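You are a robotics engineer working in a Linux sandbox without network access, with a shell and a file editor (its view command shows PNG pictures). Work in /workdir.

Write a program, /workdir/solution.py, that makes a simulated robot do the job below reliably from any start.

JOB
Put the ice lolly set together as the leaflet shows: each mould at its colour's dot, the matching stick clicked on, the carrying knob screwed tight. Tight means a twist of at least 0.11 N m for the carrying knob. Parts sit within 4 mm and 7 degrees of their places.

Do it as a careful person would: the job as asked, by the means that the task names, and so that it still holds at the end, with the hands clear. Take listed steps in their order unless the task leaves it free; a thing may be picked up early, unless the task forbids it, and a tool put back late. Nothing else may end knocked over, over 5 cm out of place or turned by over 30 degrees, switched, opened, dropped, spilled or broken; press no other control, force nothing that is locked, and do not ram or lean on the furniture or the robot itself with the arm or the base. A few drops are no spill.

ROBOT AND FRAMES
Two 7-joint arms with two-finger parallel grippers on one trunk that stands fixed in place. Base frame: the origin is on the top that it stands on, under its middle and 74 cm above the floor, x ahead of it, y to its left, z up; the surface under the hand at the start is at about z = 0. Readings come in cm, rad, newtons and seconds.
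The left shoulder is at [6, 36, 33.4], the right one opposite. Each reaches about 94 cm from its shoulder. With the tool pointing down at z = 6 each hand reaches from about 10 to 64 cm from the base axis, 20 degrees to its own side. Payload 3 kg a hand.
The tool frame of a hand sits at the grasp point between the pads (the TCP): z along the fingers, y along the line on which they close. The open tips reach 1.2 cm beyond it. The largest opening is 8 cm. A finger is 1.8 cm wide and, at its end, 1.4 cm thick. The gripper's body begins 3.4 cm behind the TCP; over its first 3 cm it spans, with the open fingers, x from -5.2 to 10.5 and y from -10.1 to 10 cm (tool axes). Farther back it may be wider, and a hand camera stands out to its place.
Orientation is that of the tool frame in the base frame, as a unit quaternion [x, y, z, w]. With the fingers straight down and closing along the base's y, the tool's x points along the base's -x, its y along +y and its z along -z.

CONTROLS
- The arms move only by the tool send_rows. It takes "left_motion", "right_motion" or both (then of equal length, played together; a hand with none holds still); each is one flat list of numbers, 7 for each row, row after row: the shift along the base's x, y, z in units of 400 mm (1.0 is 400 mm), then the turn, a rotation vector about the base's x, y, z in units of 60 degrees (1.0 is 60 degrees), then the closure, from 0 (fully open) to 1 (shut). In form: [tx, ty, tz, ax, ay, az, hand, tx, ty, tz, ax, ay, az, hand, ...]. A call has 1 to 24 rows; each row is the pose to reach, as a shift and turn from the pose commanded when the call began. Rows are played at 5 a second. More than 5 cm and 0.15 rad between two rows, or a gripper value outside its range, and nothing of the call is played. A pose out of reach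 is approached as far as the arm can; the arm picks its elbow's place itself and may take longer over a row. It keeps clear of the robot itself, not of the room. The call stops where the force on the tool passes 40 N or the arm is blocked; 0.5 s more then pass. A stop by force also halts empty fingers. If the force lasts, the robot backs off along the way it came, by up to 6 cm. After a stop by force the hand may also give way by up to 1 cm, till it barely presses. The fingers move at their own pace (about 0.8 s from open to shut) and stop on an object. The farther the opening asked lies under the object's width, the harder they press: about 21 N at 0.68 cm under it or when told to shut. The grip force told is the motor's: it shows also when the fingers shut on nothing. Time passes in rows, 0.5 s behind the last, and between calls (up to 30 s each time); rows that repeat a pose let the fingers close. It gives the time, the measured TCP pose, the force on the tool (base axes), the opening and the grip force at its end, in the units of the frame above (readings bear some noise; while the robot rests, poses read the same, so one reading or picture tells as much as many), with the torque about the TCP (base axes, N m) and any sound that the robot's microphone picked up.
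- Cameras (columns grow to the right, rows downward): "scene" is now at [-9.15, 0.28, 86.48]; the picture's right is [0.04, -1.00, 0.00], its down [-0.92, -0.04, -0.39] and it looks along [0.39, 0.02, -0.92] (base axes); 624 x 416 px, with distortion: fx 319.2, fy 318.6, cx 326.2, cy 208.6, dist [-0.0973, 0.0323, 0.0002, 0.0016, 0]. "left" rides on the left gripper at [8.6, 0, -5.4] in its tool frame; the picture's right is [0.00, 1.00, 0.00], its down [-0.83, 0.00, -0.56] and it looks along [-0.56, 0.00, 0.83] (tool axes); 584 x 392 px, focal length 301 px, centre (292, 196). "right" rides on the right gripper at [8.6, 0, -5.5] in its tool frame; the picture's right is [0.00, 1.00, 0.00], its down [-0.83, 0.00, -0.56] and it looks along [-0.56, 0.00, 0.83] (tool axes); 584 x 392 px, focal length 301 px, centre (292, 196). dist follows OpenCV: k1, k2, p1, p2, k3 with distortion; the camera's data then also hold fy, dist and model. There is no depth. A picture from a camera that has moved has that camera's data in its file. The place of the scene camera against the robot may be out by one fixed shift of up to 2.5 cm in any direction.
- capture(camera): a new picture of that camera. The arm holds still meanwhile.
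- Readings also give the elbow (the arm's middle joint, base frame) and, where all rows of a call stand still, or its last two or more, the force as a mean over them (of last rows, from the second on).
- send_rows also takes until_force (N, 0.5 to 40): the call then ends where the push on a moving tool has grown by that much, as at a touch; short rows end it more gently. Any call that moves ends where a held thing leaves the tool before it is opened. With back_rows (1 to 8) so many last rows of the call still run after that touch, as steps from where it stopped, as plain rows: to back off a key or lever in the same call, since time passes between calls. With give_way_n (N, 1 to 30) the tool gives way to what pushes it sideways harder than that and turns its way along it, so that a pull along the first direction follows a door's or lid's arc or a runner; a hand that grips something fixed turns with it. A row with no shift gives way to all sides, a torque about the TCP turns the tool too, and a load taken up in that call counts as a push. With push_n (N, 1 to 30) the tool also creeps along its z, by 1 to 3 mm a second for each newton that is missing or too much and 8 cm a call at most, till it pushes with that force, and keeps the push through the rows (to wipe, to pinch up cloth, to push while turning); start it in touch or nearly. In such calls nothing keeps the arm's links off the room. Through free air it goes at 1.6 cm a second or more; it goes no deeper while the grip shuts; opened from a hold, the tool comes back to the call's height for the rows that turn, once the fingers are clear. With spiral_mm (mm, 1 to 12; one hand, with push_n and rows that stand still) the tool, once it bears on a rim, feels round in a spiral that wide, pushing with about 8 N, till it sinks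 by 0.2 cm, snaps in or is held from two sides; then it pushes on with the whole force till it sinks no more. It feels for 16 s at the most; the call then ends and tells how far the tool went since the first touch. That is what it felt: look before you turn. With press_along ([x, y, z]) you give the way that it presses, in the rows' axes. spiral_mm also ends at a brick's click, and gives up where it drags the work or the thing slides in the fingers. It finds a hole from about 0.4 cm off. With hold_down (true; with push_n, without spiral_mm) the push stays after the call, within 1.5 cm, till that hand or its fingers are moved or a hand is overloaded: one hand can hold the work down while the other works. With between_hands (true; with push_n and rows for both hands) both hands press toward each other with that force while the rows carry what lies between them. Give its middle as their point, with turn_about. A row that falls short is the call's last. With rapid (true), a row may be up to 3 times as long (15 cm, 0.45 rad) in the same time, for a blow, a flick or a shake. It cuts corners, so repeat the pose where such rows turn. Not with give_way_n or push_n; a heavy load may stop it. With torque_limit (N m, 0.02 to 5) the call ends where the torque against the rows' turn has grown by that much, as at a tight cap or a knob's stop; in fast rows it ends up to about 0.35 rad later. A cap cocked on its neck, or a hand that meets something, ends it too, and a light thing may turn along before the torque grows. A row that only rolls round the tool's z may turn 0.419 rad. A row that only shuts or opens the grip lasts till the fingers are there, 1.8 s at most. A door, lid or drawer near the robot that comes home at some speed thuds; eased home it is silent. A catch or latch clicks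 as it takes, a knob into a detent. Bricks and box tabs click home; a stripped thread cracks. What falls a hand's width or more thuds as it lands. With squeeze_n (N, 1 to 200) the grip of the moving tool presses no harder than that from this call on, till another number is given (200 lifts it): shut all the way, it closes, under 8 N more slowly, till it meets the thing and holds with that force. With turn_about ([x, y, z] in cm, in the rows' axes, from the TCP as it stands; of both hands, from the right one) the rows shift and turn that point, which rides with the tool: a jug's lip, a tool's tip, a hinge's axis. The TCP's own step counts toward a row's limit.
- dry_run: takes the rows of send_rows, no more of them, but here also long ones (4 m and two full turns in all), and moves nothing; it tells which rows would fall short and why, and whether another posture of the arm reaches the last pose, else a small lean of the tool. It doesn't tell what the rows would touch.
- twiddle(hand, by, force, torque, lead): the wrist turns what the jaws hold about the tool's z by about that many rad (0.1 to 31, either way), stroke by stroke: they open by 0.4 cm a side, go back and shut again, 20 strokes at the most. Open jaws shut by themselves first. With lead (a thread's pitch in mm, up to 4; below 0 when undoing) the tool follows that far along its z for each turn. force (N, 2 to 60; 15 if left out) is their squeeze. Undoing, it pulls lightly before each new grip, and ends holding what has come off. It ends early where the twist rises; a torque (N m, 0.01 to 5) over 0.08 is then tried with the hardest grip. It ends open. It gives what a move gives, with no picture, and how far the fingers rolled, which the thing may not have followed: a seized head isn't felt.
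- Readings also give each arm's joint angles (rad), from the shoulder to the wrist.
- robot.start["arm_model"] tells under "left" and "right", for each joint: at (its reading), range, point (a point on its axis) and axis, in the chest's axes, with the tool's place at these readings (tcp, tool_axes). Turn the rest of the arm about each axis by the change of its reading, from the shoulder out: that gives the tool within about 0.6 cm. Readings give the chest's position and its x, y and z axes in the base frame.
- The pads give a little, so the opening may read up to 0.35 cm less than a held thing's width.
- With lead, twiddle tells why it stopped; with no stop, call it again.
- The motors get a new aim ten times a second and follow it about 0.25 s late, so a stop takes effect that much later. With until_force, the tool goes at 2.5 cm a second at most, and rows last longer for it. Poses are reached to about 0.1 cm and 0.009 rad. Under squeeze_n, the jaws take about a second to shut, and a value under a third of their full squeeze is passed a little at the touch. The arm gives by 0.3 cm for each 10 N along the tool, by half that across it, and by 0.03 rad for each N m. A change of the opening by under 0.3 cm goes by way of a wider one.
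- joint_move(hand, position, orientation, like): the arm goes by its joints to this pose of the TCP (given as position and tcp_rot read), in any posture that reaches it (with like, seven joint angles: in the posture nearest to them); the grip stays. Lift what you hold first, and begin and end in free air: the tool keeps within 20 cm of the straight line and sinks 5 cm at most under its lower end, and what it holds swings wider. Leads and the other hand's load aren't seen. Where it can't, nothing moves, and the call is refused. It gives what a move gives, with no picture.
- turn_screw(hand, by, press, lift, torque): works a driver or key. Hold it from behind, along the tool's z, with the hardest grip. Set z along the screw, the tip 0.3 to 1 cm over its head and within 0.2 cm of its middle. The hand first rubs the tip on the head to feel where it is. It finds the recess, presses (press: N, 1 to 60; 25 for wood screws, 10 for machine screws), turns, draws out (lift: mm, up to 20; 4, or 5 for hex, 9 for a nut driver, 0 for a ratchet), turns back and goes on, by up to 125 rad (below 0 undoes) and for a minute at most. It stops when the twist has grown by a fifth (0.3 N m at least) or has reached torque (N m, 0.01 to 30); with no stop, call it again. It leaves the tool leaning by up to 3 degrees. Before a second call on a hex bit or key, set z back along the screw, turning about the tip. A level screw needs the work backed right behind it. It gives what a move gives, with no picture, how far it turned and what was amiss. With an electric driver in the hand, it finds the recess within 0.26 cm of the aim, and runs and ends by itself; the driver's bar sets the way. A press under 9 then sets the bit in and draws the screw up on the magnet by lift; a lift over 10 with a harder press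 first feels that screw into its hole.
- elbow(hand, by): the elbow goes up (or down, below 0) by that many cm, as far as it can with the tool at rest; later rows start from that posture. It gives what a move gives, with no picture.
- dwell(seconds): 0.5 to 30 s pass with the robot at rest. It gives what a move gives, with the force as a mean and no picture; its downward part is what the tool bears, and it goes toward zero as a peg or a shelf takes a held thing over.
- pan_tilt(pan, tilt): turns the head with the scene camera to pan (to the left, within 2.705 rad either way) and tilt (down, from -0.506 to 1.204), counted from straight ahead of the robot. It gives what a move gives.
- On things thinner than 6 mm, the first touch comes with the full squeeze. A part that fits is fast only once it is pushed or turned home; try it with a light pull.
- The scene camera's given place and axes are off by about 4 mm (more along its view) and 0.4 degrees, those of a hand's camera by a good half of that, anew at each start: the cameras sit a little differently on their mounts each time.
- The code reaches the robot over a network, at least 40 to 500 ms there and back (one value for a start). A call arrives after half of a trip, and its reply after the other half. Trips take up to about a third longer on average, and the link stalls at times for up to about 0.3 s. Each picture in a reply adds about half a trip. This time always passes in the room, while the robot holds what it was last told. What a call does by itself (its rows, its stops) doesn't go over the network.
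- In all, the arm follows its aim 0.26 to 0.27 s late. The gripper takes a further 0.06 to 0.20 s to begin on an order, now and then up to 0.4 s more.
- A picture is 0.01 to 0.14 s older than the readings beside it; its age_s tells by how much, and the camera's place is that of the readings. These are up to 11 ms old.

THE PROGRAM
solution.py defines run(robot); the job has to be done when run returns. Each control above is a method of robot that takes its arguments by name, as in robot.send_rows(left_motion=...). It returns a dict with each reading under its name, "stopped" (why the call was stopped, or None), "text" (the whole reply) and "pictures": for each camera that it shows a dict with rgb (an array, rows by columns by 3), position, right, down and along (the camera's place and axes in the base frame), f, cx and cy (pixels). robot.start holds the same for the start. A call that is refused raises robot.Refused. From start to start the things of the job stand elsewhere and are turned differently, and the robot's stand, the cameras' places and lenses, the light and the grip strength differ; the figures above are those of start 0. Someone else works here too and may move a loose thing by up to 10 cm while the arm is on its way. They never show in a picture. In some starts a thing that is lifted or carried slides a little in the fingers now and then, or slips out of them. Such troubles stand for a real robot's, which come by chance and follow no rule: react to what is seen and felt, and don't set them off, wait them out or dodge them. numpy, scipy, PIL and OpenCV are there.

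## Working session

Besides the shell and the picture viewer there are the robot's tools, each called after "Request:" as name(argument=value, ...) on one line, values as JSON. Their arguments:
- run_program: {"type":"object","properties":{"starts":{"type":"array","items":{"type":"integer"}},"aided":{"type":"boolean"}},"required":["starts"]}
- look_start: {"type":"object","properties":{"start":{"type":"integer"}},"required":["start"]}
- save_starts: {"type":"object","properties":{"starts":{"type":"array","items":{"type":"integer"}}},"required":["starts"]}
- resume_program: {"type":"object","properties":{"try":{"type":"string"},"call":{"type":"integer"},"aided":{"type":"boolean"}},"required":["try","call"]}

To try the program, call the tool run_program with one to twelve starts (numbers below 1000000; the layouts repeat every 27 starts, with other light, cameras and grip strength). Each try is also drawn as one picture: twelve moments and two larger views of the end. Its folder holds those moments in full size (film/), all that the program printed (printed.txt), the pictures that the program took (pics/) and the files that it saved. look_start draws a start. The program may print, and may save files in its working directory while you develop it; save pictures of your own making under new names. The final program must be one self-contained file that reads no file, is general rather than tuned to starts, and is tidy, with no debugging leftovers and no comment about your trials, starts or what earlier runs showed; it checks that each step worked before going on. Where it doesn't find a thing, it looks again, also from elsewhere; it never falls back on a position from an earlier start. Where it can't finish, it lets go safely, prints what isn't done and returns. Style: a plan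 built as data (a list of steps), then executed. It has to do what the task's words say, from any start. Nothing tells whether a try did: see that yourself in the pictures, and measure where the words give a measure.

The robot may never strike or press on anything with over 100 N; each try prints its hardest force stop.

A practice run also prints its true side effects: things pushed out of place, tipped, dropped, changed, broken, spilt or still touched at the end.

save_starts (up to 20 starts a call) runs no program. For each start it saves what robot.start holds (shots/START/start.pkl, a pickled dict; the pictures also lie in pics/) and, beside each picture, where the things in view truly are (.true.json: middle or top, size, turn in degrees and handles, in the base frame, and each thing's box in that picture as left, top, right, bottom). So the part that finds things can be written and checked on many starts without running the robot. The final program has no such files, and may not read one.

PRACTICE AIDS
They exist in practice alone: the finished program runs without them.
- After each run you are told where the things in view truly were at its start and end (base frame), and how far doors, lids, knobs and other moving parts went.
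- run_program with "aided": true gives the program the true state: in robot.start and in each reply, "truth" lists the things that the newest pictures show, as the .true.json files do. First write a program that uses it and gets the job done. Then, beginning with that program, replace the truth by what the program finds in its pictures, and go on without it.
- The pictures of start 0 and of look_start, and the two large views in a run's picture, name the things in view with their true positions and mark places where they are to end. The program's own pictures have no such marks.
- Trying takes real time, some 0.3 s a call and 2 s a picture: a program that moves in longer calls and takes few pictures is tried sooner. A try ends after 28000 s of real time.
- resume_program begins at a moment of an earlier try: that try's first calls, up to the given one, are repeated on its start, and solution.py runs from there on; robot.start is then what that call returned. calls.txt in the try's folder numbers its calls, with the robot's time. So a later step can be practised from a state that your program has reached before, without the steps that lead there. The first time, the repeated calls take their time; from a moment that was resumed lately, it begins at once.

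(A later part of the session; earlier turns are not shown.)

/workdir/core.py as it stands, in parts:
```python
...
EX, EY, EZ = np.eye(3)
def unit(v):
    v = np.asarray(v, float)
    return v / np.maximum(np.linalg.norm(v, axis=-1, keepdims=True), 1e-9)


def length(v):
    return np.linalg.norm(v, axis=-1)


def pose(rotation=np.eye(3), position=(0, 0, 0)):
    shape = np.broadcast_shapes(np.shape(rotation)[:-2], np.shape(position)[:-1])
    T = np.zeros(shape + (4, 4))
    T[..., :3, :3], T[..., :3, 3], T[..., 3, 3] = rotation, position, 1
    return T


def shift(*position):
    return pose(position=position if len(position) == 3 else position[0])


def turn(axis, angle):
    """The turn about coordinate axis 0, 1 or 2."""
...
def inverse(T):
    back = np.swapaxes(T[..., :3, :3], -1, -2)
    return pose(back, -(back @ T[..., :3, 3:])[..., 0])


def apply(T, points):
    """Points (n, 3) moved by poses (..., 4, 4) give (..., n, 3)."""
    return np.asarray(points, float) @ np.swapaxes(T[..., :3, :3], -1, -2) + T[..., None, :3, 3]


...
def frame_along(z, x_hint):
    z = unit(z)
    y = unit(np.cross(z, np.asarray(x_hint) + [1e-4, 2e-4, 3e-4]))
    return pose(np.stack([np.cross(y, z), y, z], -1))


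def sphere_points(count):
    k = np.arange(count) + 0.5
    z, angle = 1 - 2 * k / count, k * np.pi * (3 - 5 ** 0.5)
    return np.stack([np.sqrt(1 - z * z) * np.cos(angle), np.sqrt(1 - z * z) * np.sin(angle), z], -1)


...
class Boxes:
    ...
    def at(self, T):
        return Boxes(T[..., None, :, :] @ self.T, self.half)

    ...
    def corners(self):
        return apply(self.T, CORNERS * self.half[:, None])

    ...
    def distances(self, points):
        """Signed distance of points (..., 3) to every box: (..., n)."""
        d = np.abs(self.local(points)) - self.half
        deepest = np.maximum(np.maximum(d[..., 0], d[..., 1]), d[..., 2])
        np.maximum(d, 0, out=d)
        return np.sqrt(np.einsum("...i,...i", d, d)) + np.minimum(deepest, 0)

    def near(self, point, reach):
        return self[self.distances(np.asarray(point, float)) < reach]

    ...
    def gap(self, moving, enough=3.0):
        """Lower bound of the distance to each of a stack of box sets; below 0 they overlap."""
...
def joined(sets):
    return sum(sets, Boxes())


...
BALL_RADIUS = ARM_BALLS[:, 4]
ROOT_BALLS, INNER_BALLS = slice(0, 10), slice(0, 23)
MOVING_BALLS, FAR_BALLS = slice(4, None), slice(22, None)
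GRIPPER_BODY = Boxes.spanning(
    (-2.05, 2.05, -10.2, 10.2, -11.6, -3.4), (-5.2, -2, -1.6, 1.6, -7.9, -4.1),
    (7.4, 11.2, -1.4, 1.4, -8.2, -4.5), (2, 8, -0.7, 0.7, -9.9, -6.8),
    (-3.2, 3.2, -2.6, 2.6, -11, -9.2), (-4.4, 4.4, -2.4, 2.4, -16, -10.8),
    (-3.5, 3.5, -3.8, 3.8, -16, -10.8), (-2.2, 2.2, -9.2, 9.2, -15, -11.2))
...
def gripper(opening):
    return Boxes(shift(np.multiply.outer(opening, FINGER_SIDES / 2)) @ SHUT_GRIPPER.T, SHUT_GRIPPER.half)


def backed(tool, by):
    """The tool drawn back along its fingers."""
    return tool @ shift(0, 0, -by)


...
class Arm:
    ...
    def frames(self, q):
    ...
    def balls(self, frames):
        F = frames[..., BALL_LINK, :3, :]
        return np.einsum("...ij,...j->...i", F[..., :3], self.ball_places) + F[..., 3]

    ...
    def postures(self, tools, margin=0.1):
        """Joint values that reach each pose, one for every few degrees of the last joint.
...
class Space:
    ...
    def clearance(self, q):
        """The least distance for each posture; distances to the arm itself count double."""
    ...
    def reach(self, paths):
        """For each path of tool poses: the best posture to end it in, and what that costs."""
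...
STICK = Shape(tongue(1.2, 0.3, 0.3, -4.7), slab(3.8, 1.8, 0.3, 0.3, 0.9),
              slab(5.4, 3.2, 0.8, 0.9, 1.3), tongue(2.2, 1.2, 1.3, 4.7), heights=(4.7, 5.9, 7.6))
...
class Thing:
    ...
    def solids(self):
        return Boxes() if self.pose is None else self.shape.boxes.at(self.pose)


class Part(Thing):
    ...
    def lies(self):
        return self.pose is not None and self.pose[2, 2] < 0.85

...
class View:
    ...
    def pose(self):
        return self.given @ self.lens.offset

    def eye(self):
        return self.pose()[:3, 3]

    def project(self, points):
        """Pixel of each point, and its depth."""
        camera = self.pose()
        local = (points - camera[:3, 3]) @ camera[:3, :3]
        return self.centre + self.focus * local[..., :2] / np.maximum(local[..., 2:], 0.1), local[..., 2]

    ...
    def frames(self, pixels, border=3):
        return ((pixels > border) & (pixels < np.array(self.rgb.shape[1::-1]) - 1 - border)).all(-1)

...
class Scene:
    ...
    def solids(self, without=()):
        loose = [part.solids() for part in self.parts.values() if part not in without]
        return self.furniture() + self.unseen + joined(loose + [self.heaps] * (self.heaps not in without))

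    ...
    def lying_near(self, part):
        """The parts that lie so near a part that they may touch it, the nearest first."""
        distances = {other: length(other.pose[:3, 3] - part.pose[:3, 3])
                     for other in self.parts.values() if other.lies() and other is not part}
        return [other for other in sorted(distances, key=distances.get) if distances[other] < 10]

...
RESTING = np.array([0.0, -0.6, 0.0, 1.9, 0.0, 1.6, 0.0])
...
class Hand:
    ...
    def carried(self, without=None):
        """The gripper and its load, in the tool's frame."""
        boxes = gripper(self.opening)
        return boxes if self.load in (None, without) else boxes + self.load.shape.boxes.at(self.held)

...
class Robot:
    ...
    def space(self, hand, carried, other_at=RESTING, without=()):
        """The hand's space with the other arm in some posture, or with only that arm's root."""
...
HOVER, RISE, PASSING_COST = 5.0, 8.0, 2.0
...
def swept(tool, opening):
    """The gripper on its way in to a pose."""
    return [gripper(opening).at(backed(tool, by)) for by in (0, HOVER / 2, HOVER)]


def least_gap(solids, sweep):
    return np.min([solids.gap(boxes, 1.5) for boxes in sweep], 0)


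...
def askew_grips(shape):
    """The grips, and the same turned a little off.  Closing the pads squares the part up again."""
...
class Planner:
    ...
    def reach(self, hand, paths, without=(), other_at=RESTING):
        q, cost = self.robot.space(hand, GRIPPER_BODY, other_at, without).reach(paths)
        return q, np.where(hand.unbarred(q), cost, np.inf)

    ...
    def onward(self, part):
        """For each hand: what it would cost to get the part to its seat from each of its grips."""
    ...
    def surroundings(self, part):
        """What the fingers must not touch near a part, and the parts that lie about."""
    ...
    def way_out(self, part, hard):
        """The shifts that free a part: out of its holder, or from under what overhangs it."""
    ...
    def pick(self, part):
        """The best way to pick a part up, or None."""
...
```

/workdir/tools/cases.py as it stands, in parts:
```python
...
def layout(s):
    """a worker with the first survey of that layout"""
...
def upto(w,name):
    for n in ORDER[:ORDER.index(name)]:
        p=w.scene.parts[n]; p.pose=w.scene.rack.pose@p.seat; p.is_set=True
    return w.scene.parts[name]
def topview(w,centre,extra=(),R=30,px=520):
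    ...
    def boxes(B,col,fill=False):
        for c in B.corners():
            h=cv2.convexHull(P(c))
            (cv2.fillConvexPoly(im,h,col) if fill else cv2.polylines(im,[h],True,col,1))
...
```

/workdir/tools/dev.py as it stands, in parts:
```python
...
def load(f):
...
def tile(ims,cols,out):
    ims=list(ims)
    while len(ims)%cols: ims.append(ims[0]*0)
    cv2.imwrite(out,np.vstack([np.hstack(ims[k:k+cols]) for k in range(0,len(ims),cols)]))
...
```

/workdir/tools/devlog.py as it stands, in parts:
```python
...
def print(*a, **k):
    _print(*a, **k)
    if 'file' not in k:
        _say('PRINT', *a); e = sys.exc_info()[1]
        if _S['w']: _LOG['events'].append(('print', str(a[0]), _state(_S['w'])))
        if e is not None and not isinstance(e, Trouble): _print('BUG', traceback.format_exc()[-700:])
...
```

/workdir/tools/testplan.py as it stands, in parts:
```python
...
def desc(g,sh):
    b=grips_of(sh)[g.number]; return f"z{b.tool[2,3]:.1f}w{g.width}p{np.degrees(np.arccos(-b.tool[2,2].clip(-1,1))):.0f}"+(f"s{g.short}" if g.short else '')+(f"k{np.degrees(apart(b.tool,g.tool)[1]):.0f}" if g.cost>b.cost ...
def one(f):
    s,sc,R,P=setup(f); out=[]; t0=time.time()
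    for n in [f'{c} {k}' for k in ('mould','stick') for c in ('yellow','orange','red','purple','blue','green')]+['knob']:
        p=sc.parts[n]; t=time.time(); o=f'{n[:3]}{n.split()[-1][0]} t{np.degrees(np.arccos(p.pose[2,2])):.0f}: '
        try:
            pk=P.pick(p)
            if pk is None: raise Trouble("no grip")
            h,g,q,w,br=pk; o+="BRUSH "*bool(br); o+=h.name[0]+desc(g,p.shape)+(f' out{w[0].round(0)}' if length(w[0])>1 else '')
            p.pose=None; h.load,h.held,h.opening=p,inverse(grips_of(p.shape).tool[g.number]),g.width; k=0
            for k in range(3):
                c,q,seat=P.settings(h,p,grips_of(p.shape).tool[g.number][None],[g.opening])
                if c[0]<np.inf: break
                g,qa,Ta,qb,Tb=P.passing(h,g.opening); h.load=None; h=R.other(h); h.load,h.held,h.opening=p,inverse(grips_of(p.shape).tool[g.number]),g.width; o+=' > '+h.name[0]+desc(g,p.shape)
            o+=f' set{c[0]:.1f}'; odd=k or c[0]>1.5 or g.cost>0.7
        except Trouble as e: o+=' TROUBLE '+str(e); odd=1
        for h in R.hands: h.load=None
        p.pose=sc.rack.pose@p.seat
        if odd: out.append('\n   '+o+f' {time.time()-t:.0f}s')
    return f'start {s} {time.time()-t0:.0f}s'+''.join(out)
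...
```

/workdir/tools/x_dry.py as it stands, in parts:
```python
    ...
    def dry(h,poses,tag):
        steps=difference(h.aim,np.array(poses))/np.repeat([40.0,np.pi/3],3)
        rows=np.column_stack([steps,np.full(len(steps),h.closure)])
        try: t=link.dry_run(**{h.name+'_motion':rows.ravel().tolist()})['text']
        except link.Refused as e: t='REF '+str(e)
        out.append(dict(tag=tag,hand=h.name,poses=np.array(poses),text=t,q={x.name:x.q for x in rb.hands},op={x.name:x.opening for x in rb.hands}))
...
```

View /workdir/view/why.png

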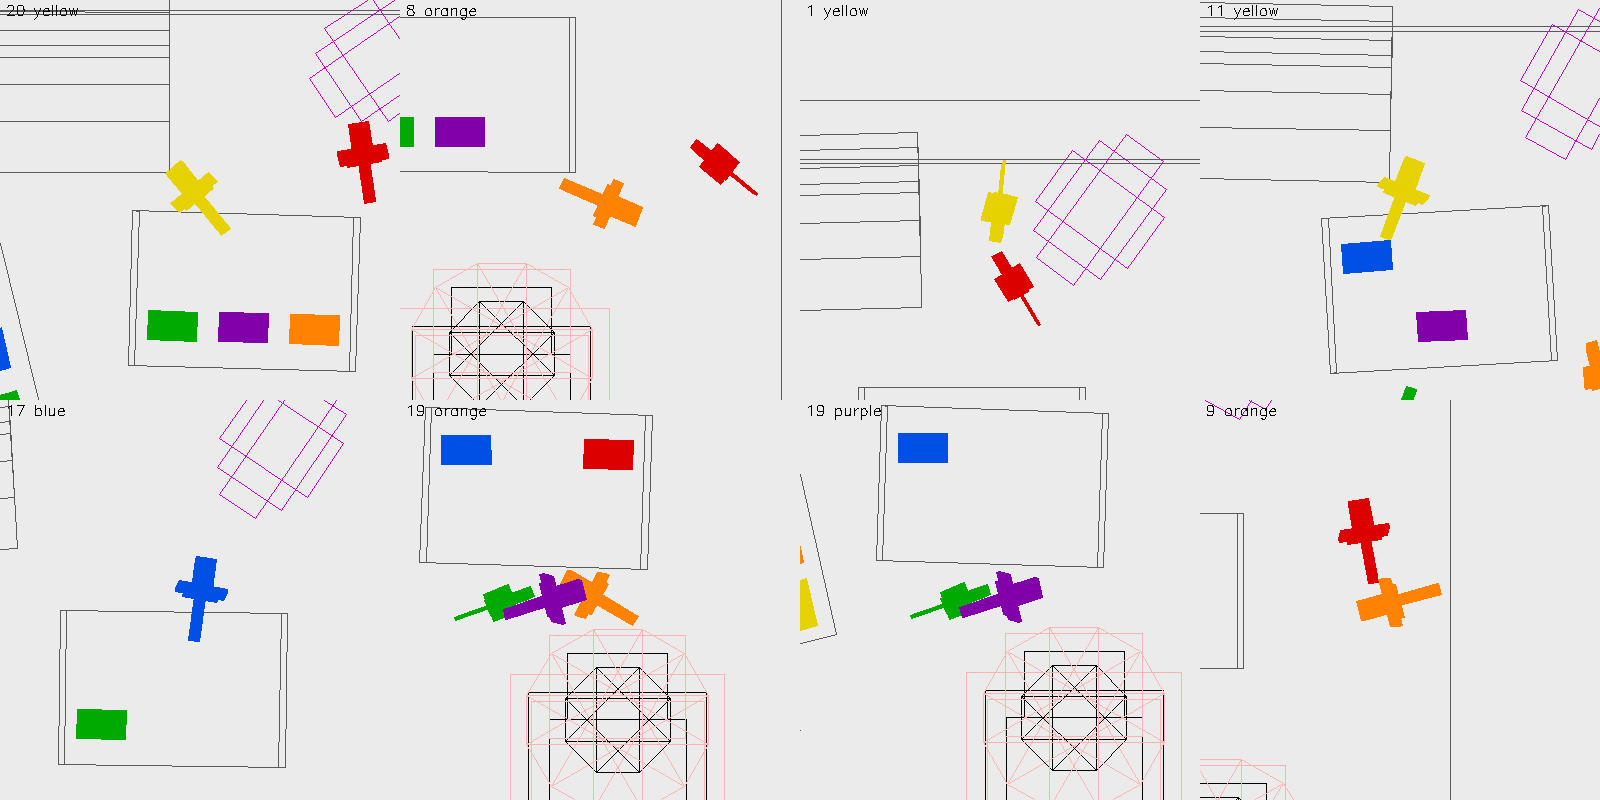

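```bash
cd /workdir; cat > /tmp/rough.py <<'E'
from cases import *
def chunk(f,n,size=1500): return np.concatenate([f(slice(k,k+size)) for k in range(0,max(n,1),size)])
for s,n in ((20,'yellow'),(8,'orange'),(1,'yellow'),(11,'yellow'),(17,'blue'),(19,'orange'),(19,'purple'),(19,'green')):
    w=layout(s); p=upto(w,n+' stick'); P=w.planner; t=time.time()
    hard,lying=P.surroundings(p); guard=w.robot.hands[0].arm.guarded.near(p.pose[:3,3],25)
    pts=apply(p.pose,[(0,0,4.2),(0,0,2.8),(0,0,1.1),(0,1.3,1.1),(0,-1.3,1.1),(2.3,0,1.1),(-2.3,0,1.1),(0,0,-1.5),(0,0,-3),(0,0,-4.3)])
    turns=(frame_along(-sphere_points(300)[:110],EX)[:,None]@turn(2,np.arange(24)*np.pi/12)).reshape(-1,4,4)
    tools=(shift(pts)[:,None,None]@turns[:,None]@shift(np.outer([0,-0.7],EZ))).reshape(-1,4,4); o=[len(tools)]
    a=chunk(lambda k:hard.gap(GRIPPER_BODY.at(tools[k]),1),len(tools))>0.2; tools=tools[a]; o+=['body',a.sum()]
    g=chunk(lambda k:guard.gap(GRIPPER_BODY.at(tools[k]),1),len(tools)); o+=['guard',[(g>x).sum() for x in (-2,-1,0.15)]]; tools=tools[g>0.15]
    op=np.tile([2.5,4.5,7.5],len(tools)); tools=np.repeat(tools,3,0)
    a=chunk(lambda k:least_gap(hard+p.solids(),swept(tools[k],op[k])),len(tools))>0.1; tools,op=tools[a],op[a]; o+=['sweep',a.sum()]
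    a=least_gap(lying+w.scene.heaps,swept(tools,op))>-0.1; o+=['lying',a.sum()]
    for h in w.robot.hands:
        some=np.random.default_rng(0).permutation(len(tools))[:300]
        c=P.reach(h,np.stack([tools[some],backed(tools[some],HOVER)],1),[p])[1]
        o+=[h.name,'reach',(c<np.inf).sum(),'/',len(some)]
        if (c<np.inf).any(): T=tools[some[c.argmin()]]; o+=[c.min().round(1),T[:3,3].round(1),'z',T[:3,2].round(1),'y',T[:3,1].round(1)]
    print(s,n,*o,f'{time.time()-t:.0f}s',flush=True)
E
./py /tmp/rough.py | sed 's/np.int64//g'
```

```text
20 yellow 52800 body 90 guard [(90), (90), (90)] sweep 21 lying 21 left reach 18 / 21 0.3 [ 43.4 -20.1   3.5] z [-0.2  0.2 -1. ] y [-0.   1.   0.2] right reach 18 / 21 0.4 [ 43.4 -20.1   3.5] z [-0.2  0.2 -1. ] y [-0.   1.   0.2] 3s
8 orange 52800 body 4422 guard [(3734), (3150), (2380)] sweep 490 lying 445 left reach 0 / 300 right reach 44 / 300 0.8 [ 21.9 -49.2   1.8] z [-0.  -0.1 -1. ] y [-1.  0.  0.] 4s
1 yellow 52800 body 1764 guard [(1764), (1764), (1764)] sweep 828 lying 30 left reach 5 / 300 0.9 [ 61.2 -29.    5. ] z [ 0.5 -0.2 -0.9] y [-0.9 -0.1 -0.5] right reach 6 / 300 0.7 [ 61.2 -29.2   5.1] z [ 0.4  0.1 -0.9] y [-0.6 -0.7 -0.4] 4s
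11 yellow 52800 body 18 guard [(18), (18), (18)] sweep 8 lying 8 left reach 1 / 8 0.8 [ 50.4 -21.1   3.4] z [-0.2  0.1 -1. ] y [ 0.  -1.  -0.1] right reach 5 / 8 0.5 [ 50.4 -21.2   3.3] z [-0.2  0.2 -1. ] y [-0.   1.   0.2] 3s
17 blue 52800 body 759 guard [(759), (759), (759)] sweep 180 lying 106 left reach 6 / 180 0.2 [ 41.  -37.    3.4] z [-0.2 -0.3 -0.9] y [-0.   0.9 -0.4] right reach 72 / 180 0.0 [ 41.2 -37.1   3.4] z [-0.4 -0.2 -0.9] y [-0.   1.  -0.2] 3s
19 orange 52800 body 86 guard [(12), (1), (0)] sweep 0 lying 0 left reach 0 / 0 right reach 0 / 0 3s
19 purple 52800 body 329 guard [(147), (66), (13)] sweep 0 lying 0 left reach 0 / 0 right reach 0 / 0 3s
19 green 52800 body 3125 guard [(2210), (1631), (1079)] sweep 1490 lying 1490 left reach 140 / 300 0.1 [ 17.7 -19.7   4.4] z [ 0.3 -0.2 -0.9] y [ 0.7 -0.6  0.4] right reach 110 / 300 1.0 [ 17.5 -18.3   5.5] z [-0.3 -0.6 -0.8] y [-0.8  0.5 -0.1] 5s
```

```bash
cd /workdir; cat > /tmp/standmove.py <<'E'
from cases import *
from multiprocessing import Pool
from testplan import desc
def one(a):
    s,n=a; w=layout(s); p=upto(w,n+' stick'); P=w.planner; sc=w.scene; out=[]
    home=sc.stand.pose.copy(); riders=[o for o in sc.parts.values() if o.pose is not None and not o.lies() and np.all(np.abs(apply(inverse(home),[o.pose[:3,3]])[0,:2])<(12.5,8.5))]
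    poses=[o.pose.copy() for o in riders]
    def tryit():
        r=P.pick(p); return (r.hand.name[0]+desc(r.grip,p.shape)+'B'*bool(r.brushes)) if r else '-'
    out.append('now '+tryit())
    near=sc.lying_near(p); keep=[o.pose for o in near]
    for o in near: o.pose=None
    out.append(f'alone({len(near)}) '+tryit())
    for d in ((4,0),(-4,0),(0,4),(0,-4)):
        by=home[:3,:3]@(*d,0); sc.stand.pose=None
        others=(sc.solids(riders+near)+sc.feet)[1:]+joined(o.shape.boxes.at(T) for o,T in zip(near,keep))
        sc.stand.pose=shift(by)@home
        for o,T in zip(riders,poses): o.pose=shift(by)@T
        out.append(f'{by[:2].round(0)} gap {others.gap(sc.stand.solids()):.1f} '+tryit())
    return f'{s} {n}: '+' | '.join(out)
for o in Pool(2).imap(one,((20,'yellow'),(8,'orange'),(1,'yellow'),(11,'yellow'),(17,'blue'),(19,'orange'),(19,'purple'),(19,'green'))): print(o,flush=True)
E
./py /tmp/standmove.py
```

```text
20 yellow: now - | alone(0) - | [0. 4.] gap 2.7 - | [-0. -4.] gap 0.2 - | [-4.  0.] gap 2.8 lz-2.0w1.2p90s0.5k15 | [ 4. -0.] gap 0.0 -
8 orange: now lz-3.8w0.3p150s0.5k45 | alone(0) lz-3.8w0.3p150s0.5k45 | [0. 4.] gap -0.8 rz-3.4w1.2p105k15 | [-0. -4.] gap 0.8 rz1.1w0.4p90s0.9k15 | [-4.  0.] gap -1.7 rz0.9w5.4p105s0.9k15 | [ 4. -0.] gap 3.2 rz-2.0w1.2p120k15
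1 yellow: now - | alone(0) - | [0. 4.] gap 3.3 - | [-0. -4.] gap 3.1 - | [-4.  0.] gap 3.2 - | [ 4. -0.] gap 3.1 -
11 yellow: now - | alone(0) - | [-0.  4.] gap 2.7 - | [ 0. -4.] gap -0.7 - | [-4. -0.] gap 2.6 lz-3.4w1.2p90k30 | [4. 0.] gap 0.1 -
17 blue: now - | alone(0) - | [0. 4.] gap 2.7 - | [-0. -4.] gap 2.8 - | [-4.  0.] gap 2.9 rz-2.0w1.2p90 | [ 4. -0.] gap 2.8 -
19 orange: now - | alone(1) - | [0. 4.] gap 0.5 - | [-0. -4.] gap 2.5 - | [-4.  0.] gap 1.1 - | [ 4. -0.] gap 3.7 -
19 purple: now - | alone(1) - | [0. 4.] gap 2.2 - | [-0. -4.] gap 2.5 - | [-4.  0.] gap 1.2 - | [ 4. -0.] gap 3.6 lz1.1w0.4p90s0.9k45
19 green: now lz-3.4w0.3p120 | alone(0) lz-3.4w0.3p120 | [0. 4.] gap 2.2 lz-3.4w0.3p120 | [-0. -4.] gap 2.5 lz-3.4w0.3p135 | [-4.  0.] gap 1.2 - | [ 4. -0.] gap 3.6 lz-3.4w0.3p120
```

```bash
cd /workdir; cat > /tmp/why2.py <<'E'
from cases import *
from testplan import desc
def reasons(w,h,q,p):
    S=w.robot.space(h,GRIPPER_BODY,RESTING,[p]); A=h.arm; F=A.frames(q); tool,balls=F[:,6],A.balls(F)
    d=dict(foot=2*A.foot.gap(S.carried.at(tool)),guard=2*A.guarded.gap(GRIPPER_BODY.at(tool),1.0),
      selfb=2*(length(balls[:,FAR_BALLS,None]-balls[:,None,ROOT_BALLS])-BALL_RADIUS[FAR_BALLS,None]-BALL_RADIUS[ROOT_BALLS]).min((1,2)),
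      selfg=2*(S.carried.distances(apply(inverse(tool),balls[:,INNER_BALLS]))-BALL_RADIUS[INNER_BALLS,None]).min((1,2)),
      armsol=(S.solids.distances(balls[:,MOVING_BALLS])-BALL_RADIUS[MOVING_BALLS,None]-1).min((1,2)),gsol=S.solids.gap(S.carried.at(tool)),all=S.clearance(q))
    return {k:int((v<0.3).sum()) for k,v in d.items()}
for s,n,mv in ((17,'blue',0),(1,'yellow',0),(19,'orange',4),(19,'orange',8)):
    w=layout(s); p=upto(w,n+' stick'); P=w.planner; sc=w.scene
    for o in sc.lying_near(p): o.pose=None
    for o in sc.parts.values():
        if mv and o.pose is not None and not o.lies() and not o.is_set and o.shape is STICK: o.pose=shift(mv,0,0)@o.pose
    sc.stand.pose=shift(mv,0,0)@sc.stand.pose
    hard,lying=P.surroundings(p); way=P.way_out(p,hard); g=askew_grips(p.shape); tools=p.pose@g.tool
    ok=~((tools[:,2,2]>0.1)|(gripper(0).at(tools).T[...,2,3].min(-1)<0.5)); g,tools=g[ok],tools[ok]
    a=np.concatenate([hard.gap(gripper(g.opening[k:k+500]).at(tools[k:k+500]),1.5) for k in range(0,len(g),500)])>0.1; g,tools=g[a],tools[a]
    a=(least_gap(hard,swept(tools,g.opening))>0.1)&(least_gap(p.solids(),swept(tools,g.opening))>0.05); g,tools=g[a],tools[a]
    c=least_gap(hard,[gripper(g.width).at(shift(by)@tools) for by in way])>0.1; l=least_gap(lying+w.scene.heaps,swept(tools,g.opening))>-0.8
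    print(s,n,mv,'way',way.round(1).tolist(),'n',len(g),'carried',c.sum(),'lying',l.sum(),'both',(c&l).sum(),'back',sc.back, 'onward',[np.isfinite(v).mean() for v in P.onward(p).values()])
    for h in w.robot.hands:
        for name,T in (('at',tools),('hover',backed(tools,HOVER)),('out',shift(way[-1])@tools),('out0',shift(way[0])@tools)):
            cost=P.reach(h,T[:,None],[p])[1]; q,i=h.arm.postures(T[:200])
            print('   ',h.name,name,'reach',(cost<np.inf).sum(),'of both',(cost<np.inf)[c&l].sum(),'postures',len(q),reasons(w,h,q[:3000],p) if len(q) else '')
E
./py /tmp/why2.py
```

```text
17 blue 0 way [[7.0, 0.0, 0.2], [7.0, 0.0, 2.8], [7.0, 0.0, 5.8]] n 33 carried 33 lying 28 both 28 back 68.75 onward [np.float64(1.0), np.float64(1.0)]
    left at reach 0 of both 0 postures 0 
    left hover reach 0 of both 0 postures 0 
    left out reach 0 of both 0 postures 0 
    left out0 reach 0 of both 0 postures 0 
    right at reach 18 of both 18 postures 544 {'foot': 0, 'guard': 0, 'selfb': 0, 'selfg': 0, 'armsol': 174, 'gsol': 237, 'all': 308}
    right hover reach 17 of both 17 postures 627 {'foot': 0, 'guard': 0, 'selfb': 0, 'selfg': 0, 'armsol': 294, 'gsol': 157, 'all': 350}
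    right out reach 15 of both 14 postures 579 {'foot': 0, 'guard': 0, 'selfb': 0, 'selfg': 0, 'armsol': 352, 'gsol': 98, 'all': 352}
    right out0 reach 0 of both 0 postures 485 {'foot': 0, 'guard': 0, 'selfb': 0, 'selfg': 0, 'armsol': 300, 'gsol': 485, 'all': 485}
1 yellow 0 way [[0.0, 0.0, 0.0], [0.0, 0.0, 2.5], [0.0, 0.0, 5.5]] n 134 carried 38 lying 15 both 5 back 73.75 onward [np.float64(1.0), np.float64(1.0)]
    left at reach 2 of both 0 postures 58 {'foot': 0, 'guard': 0, 'selfb': 0, 'selfg': 0, 'armsol': 19, 'gsol': 55, 'all': 55}
    left hover reach 14 of both 5 postures 89 {'foot': 0, 'guard': 0, 'selfb': 0, 'selfg': 0, 'armsol': 8, 'gsol': 18, 'all': 26}
    left out reach 6 of both 3 postures 62 {'foot': 0, 'guard': 0, 'selfb': 0, 'selfg': 0, 'armsol': 1, 'gsol': 38, 'all': 39}
    left out0 reach 2 of both 0 postures 58 {'foot': 0, 'guard': 0, 'selfb': 0, 'selfg': 0, 'armsol': 19, 'gsol': 55, 'all': 55}
    right at reach 3 of both 0 postures 4637 {'foot': 0, 'guard': 0, 'selfb': 0, 'selfg': 0, 'armsol': 1531, 'gsol': 2909, 'all': 2940}
    right hover reach 45 of both 5 postures 4968 {'foot': 0, 'guard': 0, 'selfb': 0, 'selfg': 0, 'armsol': 1164, 'gsol': 1702, 'all': 2101}
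    right out reach 15 of both 4 postures 5031 {'foot': 0, 'guard': 0, 'selfb': 0, 'selfg': 0, 'armsol': 1058, 'gsol': 2573, 'all': 2724}
    right out0 reach 3 of both 0 postures 4637 {'foot': 0, 'guard': 0, 'selfb': 0, 'selfg': 0, 'armsol': 1531, 'gsol': 2909, 'all': 2940}
19 orange 4 way [[0.0, 0.0, 0.0], [0.0, 0.0, 2.5], [0.0, 0.0, 5.5]] n 66 carried 66 lying 66 both 66 back 68.75 onward [np.float64(1.0), np.float64(1.0)]
    left at reach 0 of both 0 postures 470 {'foot': 0, 'guard': 470, 'selfb': 0, 'selfg': 0, 'armsol': 231, 'gsol': 228, 'all': 470}
    left hover reach 3 of both 3 postures 484 {'foot': 0, 'guard': 454, 'selfb': 0, 'selfg': 0, 'armsol': 215, 'gsol': 36, 'all': 466}
    left out reach 0 of both 0 postures 455 {'foot': 0, 'guard': 455, 'selfb': 0, 'selfg': 0, 'armsol': 213, 'gsol': 0, 'all': 455}
    left out0 reach 0 of both 0 postures 470 {'foot': 0, 'guard': 470, 'selfb': 0, 'selfg': 0, 'armsol': 231, 'gsol': 228, 'all': 470}
    right at reach 0 of both 0 postures 326 {'foot': 0, 'guard': 326, 'selfb': 0, 'selfg': 45, 'armsol': 170, 'gsol': 96, 'all': 326}
    right hover reach 1 of both 1 postures 145 {'foot': 0, 'guard': 136, 'selfb': 0, 'selfg': 17, 'armsol': 56, 'gsol': 7, 'all': 136}
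    right out reach 0 of both 0 postures 62 {'foot': 0, 'guard': 62, 'selfb': 0, 'selfg': 15, 'armsol': 9, 'gsol': 0, 'all': 62}
    right out0 reach 0 of both 0 postures 326 {'foot': 0, 'guard': 326, 'selfb': 0, 'selfg': 45, 'armsol': 170, 'gsol': 96, 'all': 326}
19 orange 8 way [[0.0, 0.0, 0.0], [0.0, 0.0, 2.5], [0.0, 0.0, 5.5]] n 227 carried 227 lying 227 both 227 back 68.75 onward [np.float64(1.0), np.float64(1.0)]
    left at reach 1 of both 1 postures 1886 {'foot': 0, 'guard': 1874, 'selfb': 0, 'selfg': 0, 'armsol': 755, 'gsol': 242, 'all': 1879}
    left hover reach 27 of both 27 postures 1927 {'foot': 0, 'guard': 1587, 'selfb': 0, 'selfg': 0, 'armsol': 666, 'gsol': 42, 'all': 1700}
    left out reach 6 of both 6 postures 1800 {'foot': 0, 'guard': 1750, 'selfb': 0, 'selfg': 0, 'armsol': 642, 'gsol': 0, 'all': 1770}
    left out0 reach 1 of both 1 postures 1886 {'foot': 0, 'guard': 1874, 'selfb': 0, 'selfg': 0, 'armsol': 755, 'gsol': 242, 'all': 1879}
    right at reach 1 of both 1 postures 1120 {'foot': 0, 'guard': 1107, 'selfb': 0, 'selfg': 171, 'armsol': 227, 'gsol': 82, 'all': 1107}
    right hover reach 3 of both 3 postures 413 {'foot': 0, 'guard': 384, 'selfb': 0, 'selfg': 9, 'armsol': 81, 'gsol': 0, 'all': 389}
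    right out reach 1 of both 1 postures 238 {'foot': 0, 'guard': 226, 'selfb': 0, 'selfg': 32, 'armsol': 15, 'gsol': 0, 'all': 226}
    right out0 reach 1 of both 1 postures 1120 {'foot': 0, 'guard': 1107, 'selfb': 0, 'selfg': 171, 'armsol': 227, 'gsol': 82, 'all': 1107}
```

```bash
cd /workdir; ls tools runs | tr '\n' ' '; cat tools/x_map*.py 2>/dev/null | head -60; for d in runs/01[1-6]*; do echo $d; ls $d | tr '\n' ' '; done; cat runs/012_start2/printed.txt | cut -c1-200 | head -50
```

```text
runs: 003_start0 004_start0 005_start13 005_start15 006_start3 006_start4 007_start13 008_start0 008_start1 008_start11 008_start14 008_start15 008_start17 008_start19 008_start2 008_start23 008_start24 008_start6 008_start9 009_start15 009_start2 009_start23 009_start24 010_start15 010_start2 010_start24 011_start15 012_start2 013_start0 013_start15 013_start24 013_start6 014_start15 015_start0 016_start15 017_start6 018_start15 018_start24 018_start6 019_start15 020_start15 021_start0 021_start15 021_start24 021_start3 021_start4 021_start6 022_start10 022_start12 022_start13 022_start16 022_start18 022_start20 022_start21 022_start22 022_start25 022_start5 022_start7 022_start8  tools: cases.py colstat.py dev.py devlog.py ev.sh exlib.py kin0.py montage.py moved.py ortho.py overlay2.py overlay3.py overlay_arm.py pv.py rl.py showlog.py sub.py testfind.py testplan.py x_dry.py x_knob.py x_mini.py runs/011_start15
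calls.txt film film.png printed.txt solution.py runs/012_start2
calls.txt dry.pkl film film.png pics printed.txt solution.py runs/013_start0
calls.txt dev.txt film film.png log.pkl pics printed.txt solution.py runs/013_start15
calls.txt dev.txt film film.png log.pkl pics printed.txt solution.py runs/013_start24
calls.txt dev.txt film film.png log.pkl pics printed.txt solution.py runs/013_start6
calls.txt dev.txt film film.png log.pkl pics printed.txt solution.py runs/014_start15
calls.txt film film.png pics printed.txt solution.py runs/015_start0
calls.txt film film.png pics printed.txt solution.py runs/016_start15
calls.txt film film.png pics printed.txt solution.py rest [-0.002 -0.602  0.002  1.902  0.     1.597  0.003] [ 0.002 -0.602 -0.003  1.904  0.002  1.595  0.002]
```

```bash
cd /workdir; cat tools/x_dry.py; ./py -c "
import pickle
D=pickle.load(open('runs/012_start2/dry.pkl','rb')); print(type(D),len(D)); print(str(D[0])[:1500])"; ls /tmp/*.py | tr '\n' ' '
```

```text
import pickle,re
def run(link):
    w=Worker(link); rb=w.robot; L,R=rb.hands; out=[]
    w.get_ready()
    print('rest',L.q,R.q)
    def dry(h,poses,tag):
        steps=difference(h.aim,np.array(poses))/np.repeat([40.0,np.pi/3],3)
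        rows=np.column_stack([steps,np.full(len(steps),h.closure)])
        try: t=link.dry_run(**{h.name+'_motion':rows.ravel().tolist()})['text']
        except link.Refused as e: t='REF '+str(e)
        out.append(dict(tag=tag,hand=h.name,poses=np.array(poses),text=t,q={x.name:x.q for x in rb.hands},op={x.name:x.opening for x in rb.hands}))
    down=lambda x,y,z,yaw: flat_pose(x,y,yaw,z)@turn(1,np.pi)
    def goto(h,T):
        q,_=h.arm.postures(T[None]); q=q[h.arm.awkwardness(q).argmin()]; rb.swing(h,q,T)
    rb.jaws(R,3); 
    for yaw in (0,np.pi/2,np.pi,-np.pi/2):
        goto(R,down(38,8,38,yaw))
        for z in (2,7,12,20,30):
            for ang in (0,-0.7,-1.4):
                d=np.array([np.cos(ang),np.sin(ang)])
                dry(R,[down(*(np.array([6,36])+d*(28-0.75*k)),z,yaw) for k in range(24)],('col',yaw,z,ang))
            dry(R,[down(26-0.8*k,0,z,yaw) for k in range(24)],('head',yaw,z,0))
    # own column, leaning tools
    for yaw in (0,np.pi/2,np.pi):
        goto(R,down(40,-20,30,yaw))
        for z in (2,7,12):
            for ang in (0,0.8,1.5):
                for lean in (0,0.5):
                    d=np.array([np.cos(ang),np.sin(ang)]); Rl=pose(rotation_of(lean*np.array([-d[1],d[0],0])))
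                    dry(R,[shift(*(np.array([6,-36])+d*(30-0.9*k)),z)@Rl@pose(down(0,0,0,yaw)[:3,:3]) for k in range(24)],('own',yaw,z,ang,lean))
    # hand to hand
    goto(R,down(38,-22,38,0)); rb.jaws(L,0.3)
    for la,lyaw in ((1.2,0),(1.2,np.pi/2),(0.7,0)):
        TL=shift(38,0,36)@turn(0,-la)@pose(down(0,0,0,lyaw)[:3,:3]); goto(R,down(38,-25,38,0)); goto(L,TL)
        for ra in (0,0.7,1.4):
            for ryaw in (0,np.pi/2,-np.pi/2):
                TR=shift(38,0,36)@turn(0,ra)@pose(down(0,0,0,ryaw)[:3,:3])
                dry(R,[shift(0,-(16-0.7*k),0)@TR for k in range(24)],('hand',la,lyaw,ra,ryaw))
    pickle.dump(out,open('dry.pkl','wb'))
<class 'list'> 161
{'tag': ('col', 0, 2, 0), 'hand': 'right', 'poses': array([[[-1.0000000e+00,  0.0000000e+00,  1.2246468e-16,  3.4000000e+01],
        [ 0.0000000e+00,  1.0000000e+00,  0.0000000e+00,  3.6000000e+01],
        [-1.2246468e-16,  0.0000000e+00, -1.0000000e+00,  2.0000000e+00],
        [ 0.0000000e+00,  0.0000000e+00,  0.0000000e+00,  1.0000000e+00]],

       [[-1.0000000e+00,  0.0000000e+00,  1.2246468e-16,  3.3250000e+01],
        [ 0.0000000e+00,  1.0000000e+00,  0.0000000e+00,  3.6000000e+01],
        [-1.2246468e-16,  0.0000000e+00, -1.0000000e+00,  2.0000000e+00],
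        [ 0.0000000e+00,  0.0000000e+00,  0.0000000e+00,  1.0000000e+00]],

       [[-1.0000000e+00,  0.0000000e+00,  1.2246468e-16,  3.2500000e+01],
        [ 0.0000000e+00,  1.0000000e+00,  0.0000000e+00,  3.6000000e+01],
        [-1.2246468e-16,  0.0000000e+00, -1.0000000e+00,  2.0000000e+00],
        [ 0.0000000e+00,  0.0000000e+00,  0.0000000e+00,  1.0000000e+00]],

       [[-1.0000000e+00,  0.0000000e+00,  1.2246468e-16,  3.1750000e+01],
        [ 0.0000000e+00,  1.0000000e+00,  0.0000000e+00,  3.6000000e+01],
        [-1.2246468e-16,  0.0000000e+00, -1.0000000e+00,  2.0000000e+00],
        [ 0.0000000e+00,  0.0000000e+00,  0.0000000e+00,  1.0000000e+00]],

       [[-1.0000000e+00,  0.0000000e+00,  1.2246468e-16,  3.1000000e+01],
        [ 0.0000000e+00,  1.0000000e+00,  0.0000000e+00,  3.6000000e+01],
        [-1.2246468e-16,  0.0000000e+00, -1.0000000e+00,  2.0000000e+00],
        [ 0.0000000e+00,  0.000000
/tmp/a.py /tmp/b.py /tmp/b2.py /tmp/c.py /tmp/chk.py /tmp/d.py /tmp/lay.py /tmp/m1.py /tmp/m2.py /tmp/m3.py /tmp/mem.py /tmp/rough.py /tmp/standmove.py /tmp/sub.py /tmp/survey0.py /tmp/survey1.py /tmp/t.py /tmp/v1.py /tmp/v2.py /tmp/why.py /tmp/why2.py /tmp/x.py 
```

```bash
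cd /workdir; cat > /tmp/g.py <<'E'
from dev import *
D=pickle.load(open('runs/012_start2/dry.pkl','rb'))
print(D[0]['text'][:600]); print(D[1]['text'][:400])
from collections import defaultdict
T=defaultdict(list)
for d in D:
    if d['tag'][0] not in('col','own'): continue
    m=re.search(r'rows? (\d+)',d['text'])
    c=np.array([6,36 if d['tag'][0]=='col' else -36])
    k=int(m.group(1))-1 if m else None
    if k is None or k>23: T[d['tag'][:3]].append('-'); continue
    P=d['poses'][k]; r=length(P[:2,3]-c); away=unit(np.r_[c-P[:2,3],0])@P[:3,:3]
    T[d['tag'][:3]].append(f'{r:.1f}@{np.degrees(np.arctan2(away[1],away[0])):.0f}'+('' if 'itself' in d['text'] or 'near' in d['text'] else '?'))
for k,v in T.items(): print(k[0],round(k[1],1),k[2],*v)
E
./py /tmp/g.py
```

```text
right hand would fall short: row 11, 12, 13, 14, 15, 16, 17, 18, 19, 20, 21, 22, 23, 24 (row 11: the arm would meet the other arm; short by 0.6 cm and 0.0 rad; no clear posture reaches the last pose from here)
right hand would fall short: row 16, 17, 18, 19, 20, 21, 22, 23, 24 (row 16: the arm would meet the robot's body; short by 0.8 cm and 0.0 rad; no clear posture reaches the last pose from here)
col 0 2 20.5@0? 16.8@40? 19.8@80?
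col 0 7 20.5@0? 16.8@40? 19.8@80?
col 0 12 17.5@0? 13.8@40? 18.2@80?
col 0 20 16.8@0? 14.5@40? 22.0@80?
col 0 30 16.0@0? 19.8@40? 24.3@80?
col 1.6 2 20.5@90? 16.8@130? 15.2@170?
col 1.6 7 19.8@90? 17.5@130? 17.5@170?
col 1.6 12 18.2@90? 13.8@130? 18.2@170?
col 1.6 20 17.5@90? 18.2@130? 18.2@170?
col 1.6 30 16.0@90? 19.8@130? 19.8@170?
col 3.1 2 14.5@180? 16.8@-140? 19.8@-100?
col 3.1 7 15.2@180? 15.3@-140? 19.8@-100?
col 3.1 12 17.5@180? 13.8@-140? 18.2@-100?
col 3.1 20 16.8@180? 14.5@-140? 22.7@-100?
col 3.1 30 11.5@180? 14.5@-140? 24.3@-100?
col -1.6 2 19.8@-90? 17.5@-50? 20.5@-10?
col -1.6 7 19.8@-90? 17.5@-50? 20.5@-10?
col -1.6 12 16.8@-90? 14.5@-50? 18.2@-10?
col -1.6 20 16.0@-90? 18.2@-50? 19.0@-10?
col -1.6 30 16.0@-90? 19.8@-50? 24.3@-10?
own 0 2 20.1@0? 16.5@0? 17.4@-46? 12.9@-46? 30.0@-86? 30.0@-86?
own 0 7 23.7@0? 14.7@0? 23.7@-46? 13.8@-46? 23.7@-86? 30.0@-86?
own 0 12 25.5@0? 15.6@0? 25.5@-46? 13.8@-46? 25.5@-86? 30.0@-86?
own 1.6 2 20.1@90? 16.5@90? 15.6@44? 12.9@44? 30.0@4? 30.0@4?
own 1.6 7 23.7@90? 16.5@90? 23.7@44? 13.8@44? 23.7@4? 30.0@4?
own 1.6 12 25.5@90? 15.6@90? 25.5@44? 13.8@44? 25.5@4? 30.0@4?
own 3.1 2 14.7@180? 14.7@180? 16.5@134? 12.9@134? 30.0@94? 16.5@94?
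own 3.1 7 28.2@180? 16.5@180? 23.7@134? 13.8@134? 23.7@94? 16.5@94?
own 3.1 12 27.3@180? 16.5@180? 25.5@134? 13.8@134? 25.5@94? 16.5@94?
```

```bash
cd /workdir; cat > /tmp/standmove2.py <<'E'
from cases import *
from multiprocessing import Pool
from testplan import desc
def one(a):
    s,n,ds=a; w=layout(s); p=upto(w,n+' stick'); P=w.planner; sc=w.scene; out=[]
    cv2.imwrite(f'view/t{s}.png',topview(w,(35,-25),R=42,px=700))
    home=sc.stand.pose.copy(); riders=[o for o in sc.parts.values() if o.pose is not None and not o.lies() and np.all(np.abs(apply(inverse(home),[o.pose[:3,3]])[0,:2])<(12.5,8.5))]
    poses=[o.pose.copy() for o in riders]
    def tryit():
        r=P.pick(p); return (r.hand.name[0]+desc(r.grip,p.shape)+'B'*bool(r.brushes)) if r else '-'
    near=sc.lying_near(p); keep=[o.pose for o in near]
    for o in near: o.pose=None
    for d in ds:
        by=home[:3,:3]@(*d,0); sc.stand.pose=None
        others=(sc.solids(riders+near)+sc.feet)[1:]+joined(o.shape.boxes.at(T) for o,T in zip(near,keep))
        sc.stand.pose=shift(by)@home
        for o,T in zip(riders,poses): o.pose=shift(by)@T
        out.append(f'{by[:2].round(0)} gap {others.gap(sc.stand.solids()):.1f} '+tryit())
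    return f'{s} {n}: '+' | '.join(out)
for o in Pool(2).imap(one,((19,'orange',[(0,k) for k in (-6,-8,-10,-12,-15,6,8,10,12,15)]),(1,'yellow',[]))): print(o,flush=True)
tile([cv2.imread(f'view/t{s}.png') for s in (19,1)],2,'view/why.png')
E
./py /tmp/standmove2.py
```

```text
19 orange: [ 6. -0.] gap 3.2 - | [ 8. -0.] gap 2.1 lz1.1w5.4p90s0.9k15 | [10. -0.] gap 0.4 lz0.8w1.0p90s0.9k15 | [12. -0.] gap -1.6 lz0.8w1.0p90s0.9 | [15. -0.] gap -3.2 rz0.8w1.0p90s0.9k15 | [-6.  0.] gap 0.1 - | [-8.  0.] gap 0.1 - | [-10.   0.] gap -0.8 - | [-12.   0.] gap -2.8 - | [-15.   0.] gap -4.3 -
1 yellow: 
```

View /workdir/view/why.png

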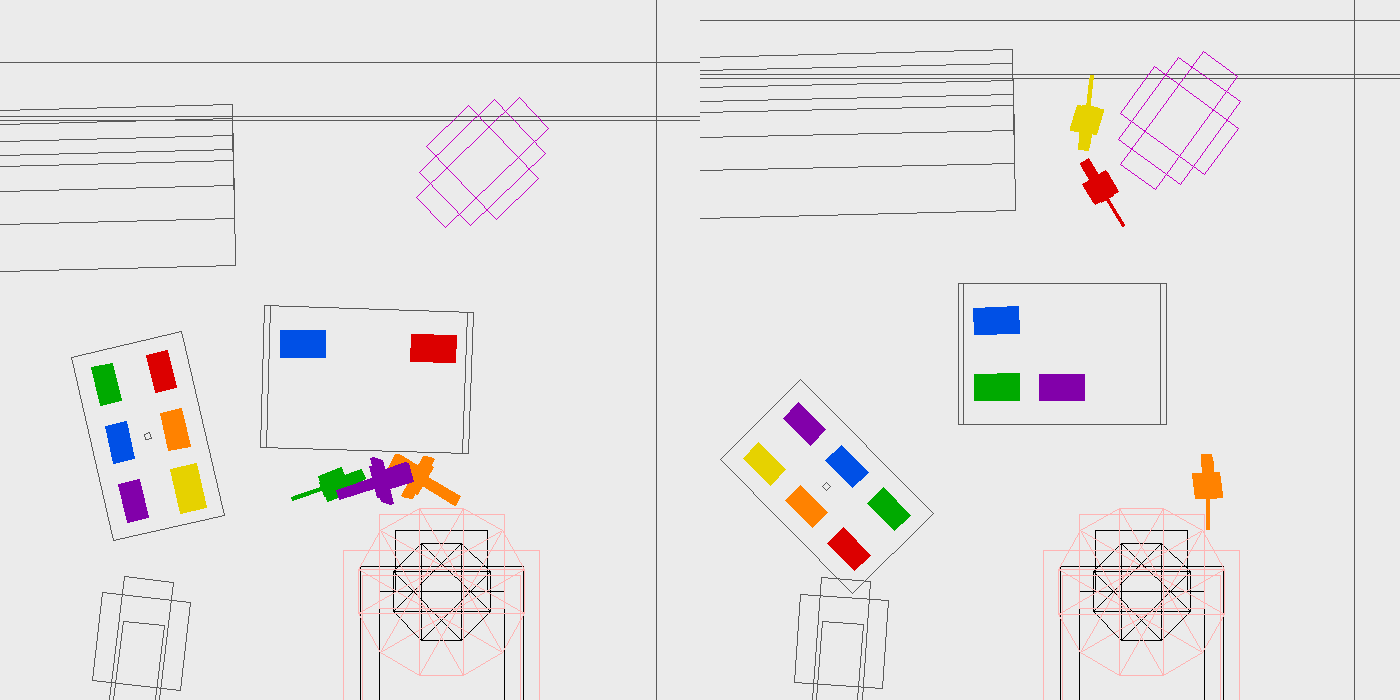

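```bash
cd /workdir; cat > /tmp/h.py <<'E'
from cases import *
for f in FILES:
    V,lens,tr,d,hands=load(f); s=re.search(r'start(\d+)',f).group(1)
    print(s,[(n,t['centre'],t['size'],t['yaw']) for n,t in tr.items() if 'shirt' in n or 'cloth' in n])
    if s=='1':
        print([n for n in tr if 'lolly' not in n])
        w=layout(1); c=w.scene.parts['yellow stick'].pose[:3,3]; ims=[]
        for v in sorted([v for v in V if v.frames(v.project(c)[0])],key=lambda v:length(v.eye()-c))[:3]:
            im=cv2.resize(v.rgb[...,::-1].astype(np.uint8),None,fx=1,fy=1)
            for cs in w.scene.heaps.corners(): cv2.polylines(im,[cv2.convexHull(np.int32(v.project(cs)[0]))],True,(0,255,0),1)
            ims.append(im)
        tile(ims,3,'view/why.png')
E
./py /tmp/h.py
```

```text
Traceback (most recent call last):
  File "/tmp/h.py", line 4, in <module>
    print(s,[(n,t['centre'],t['size'],t['yaw']) for n,t in tr.items() if 'shirt' in n or 'cloth' in n])
                            ~^^^^^^^^
KeyError: 'size'
```

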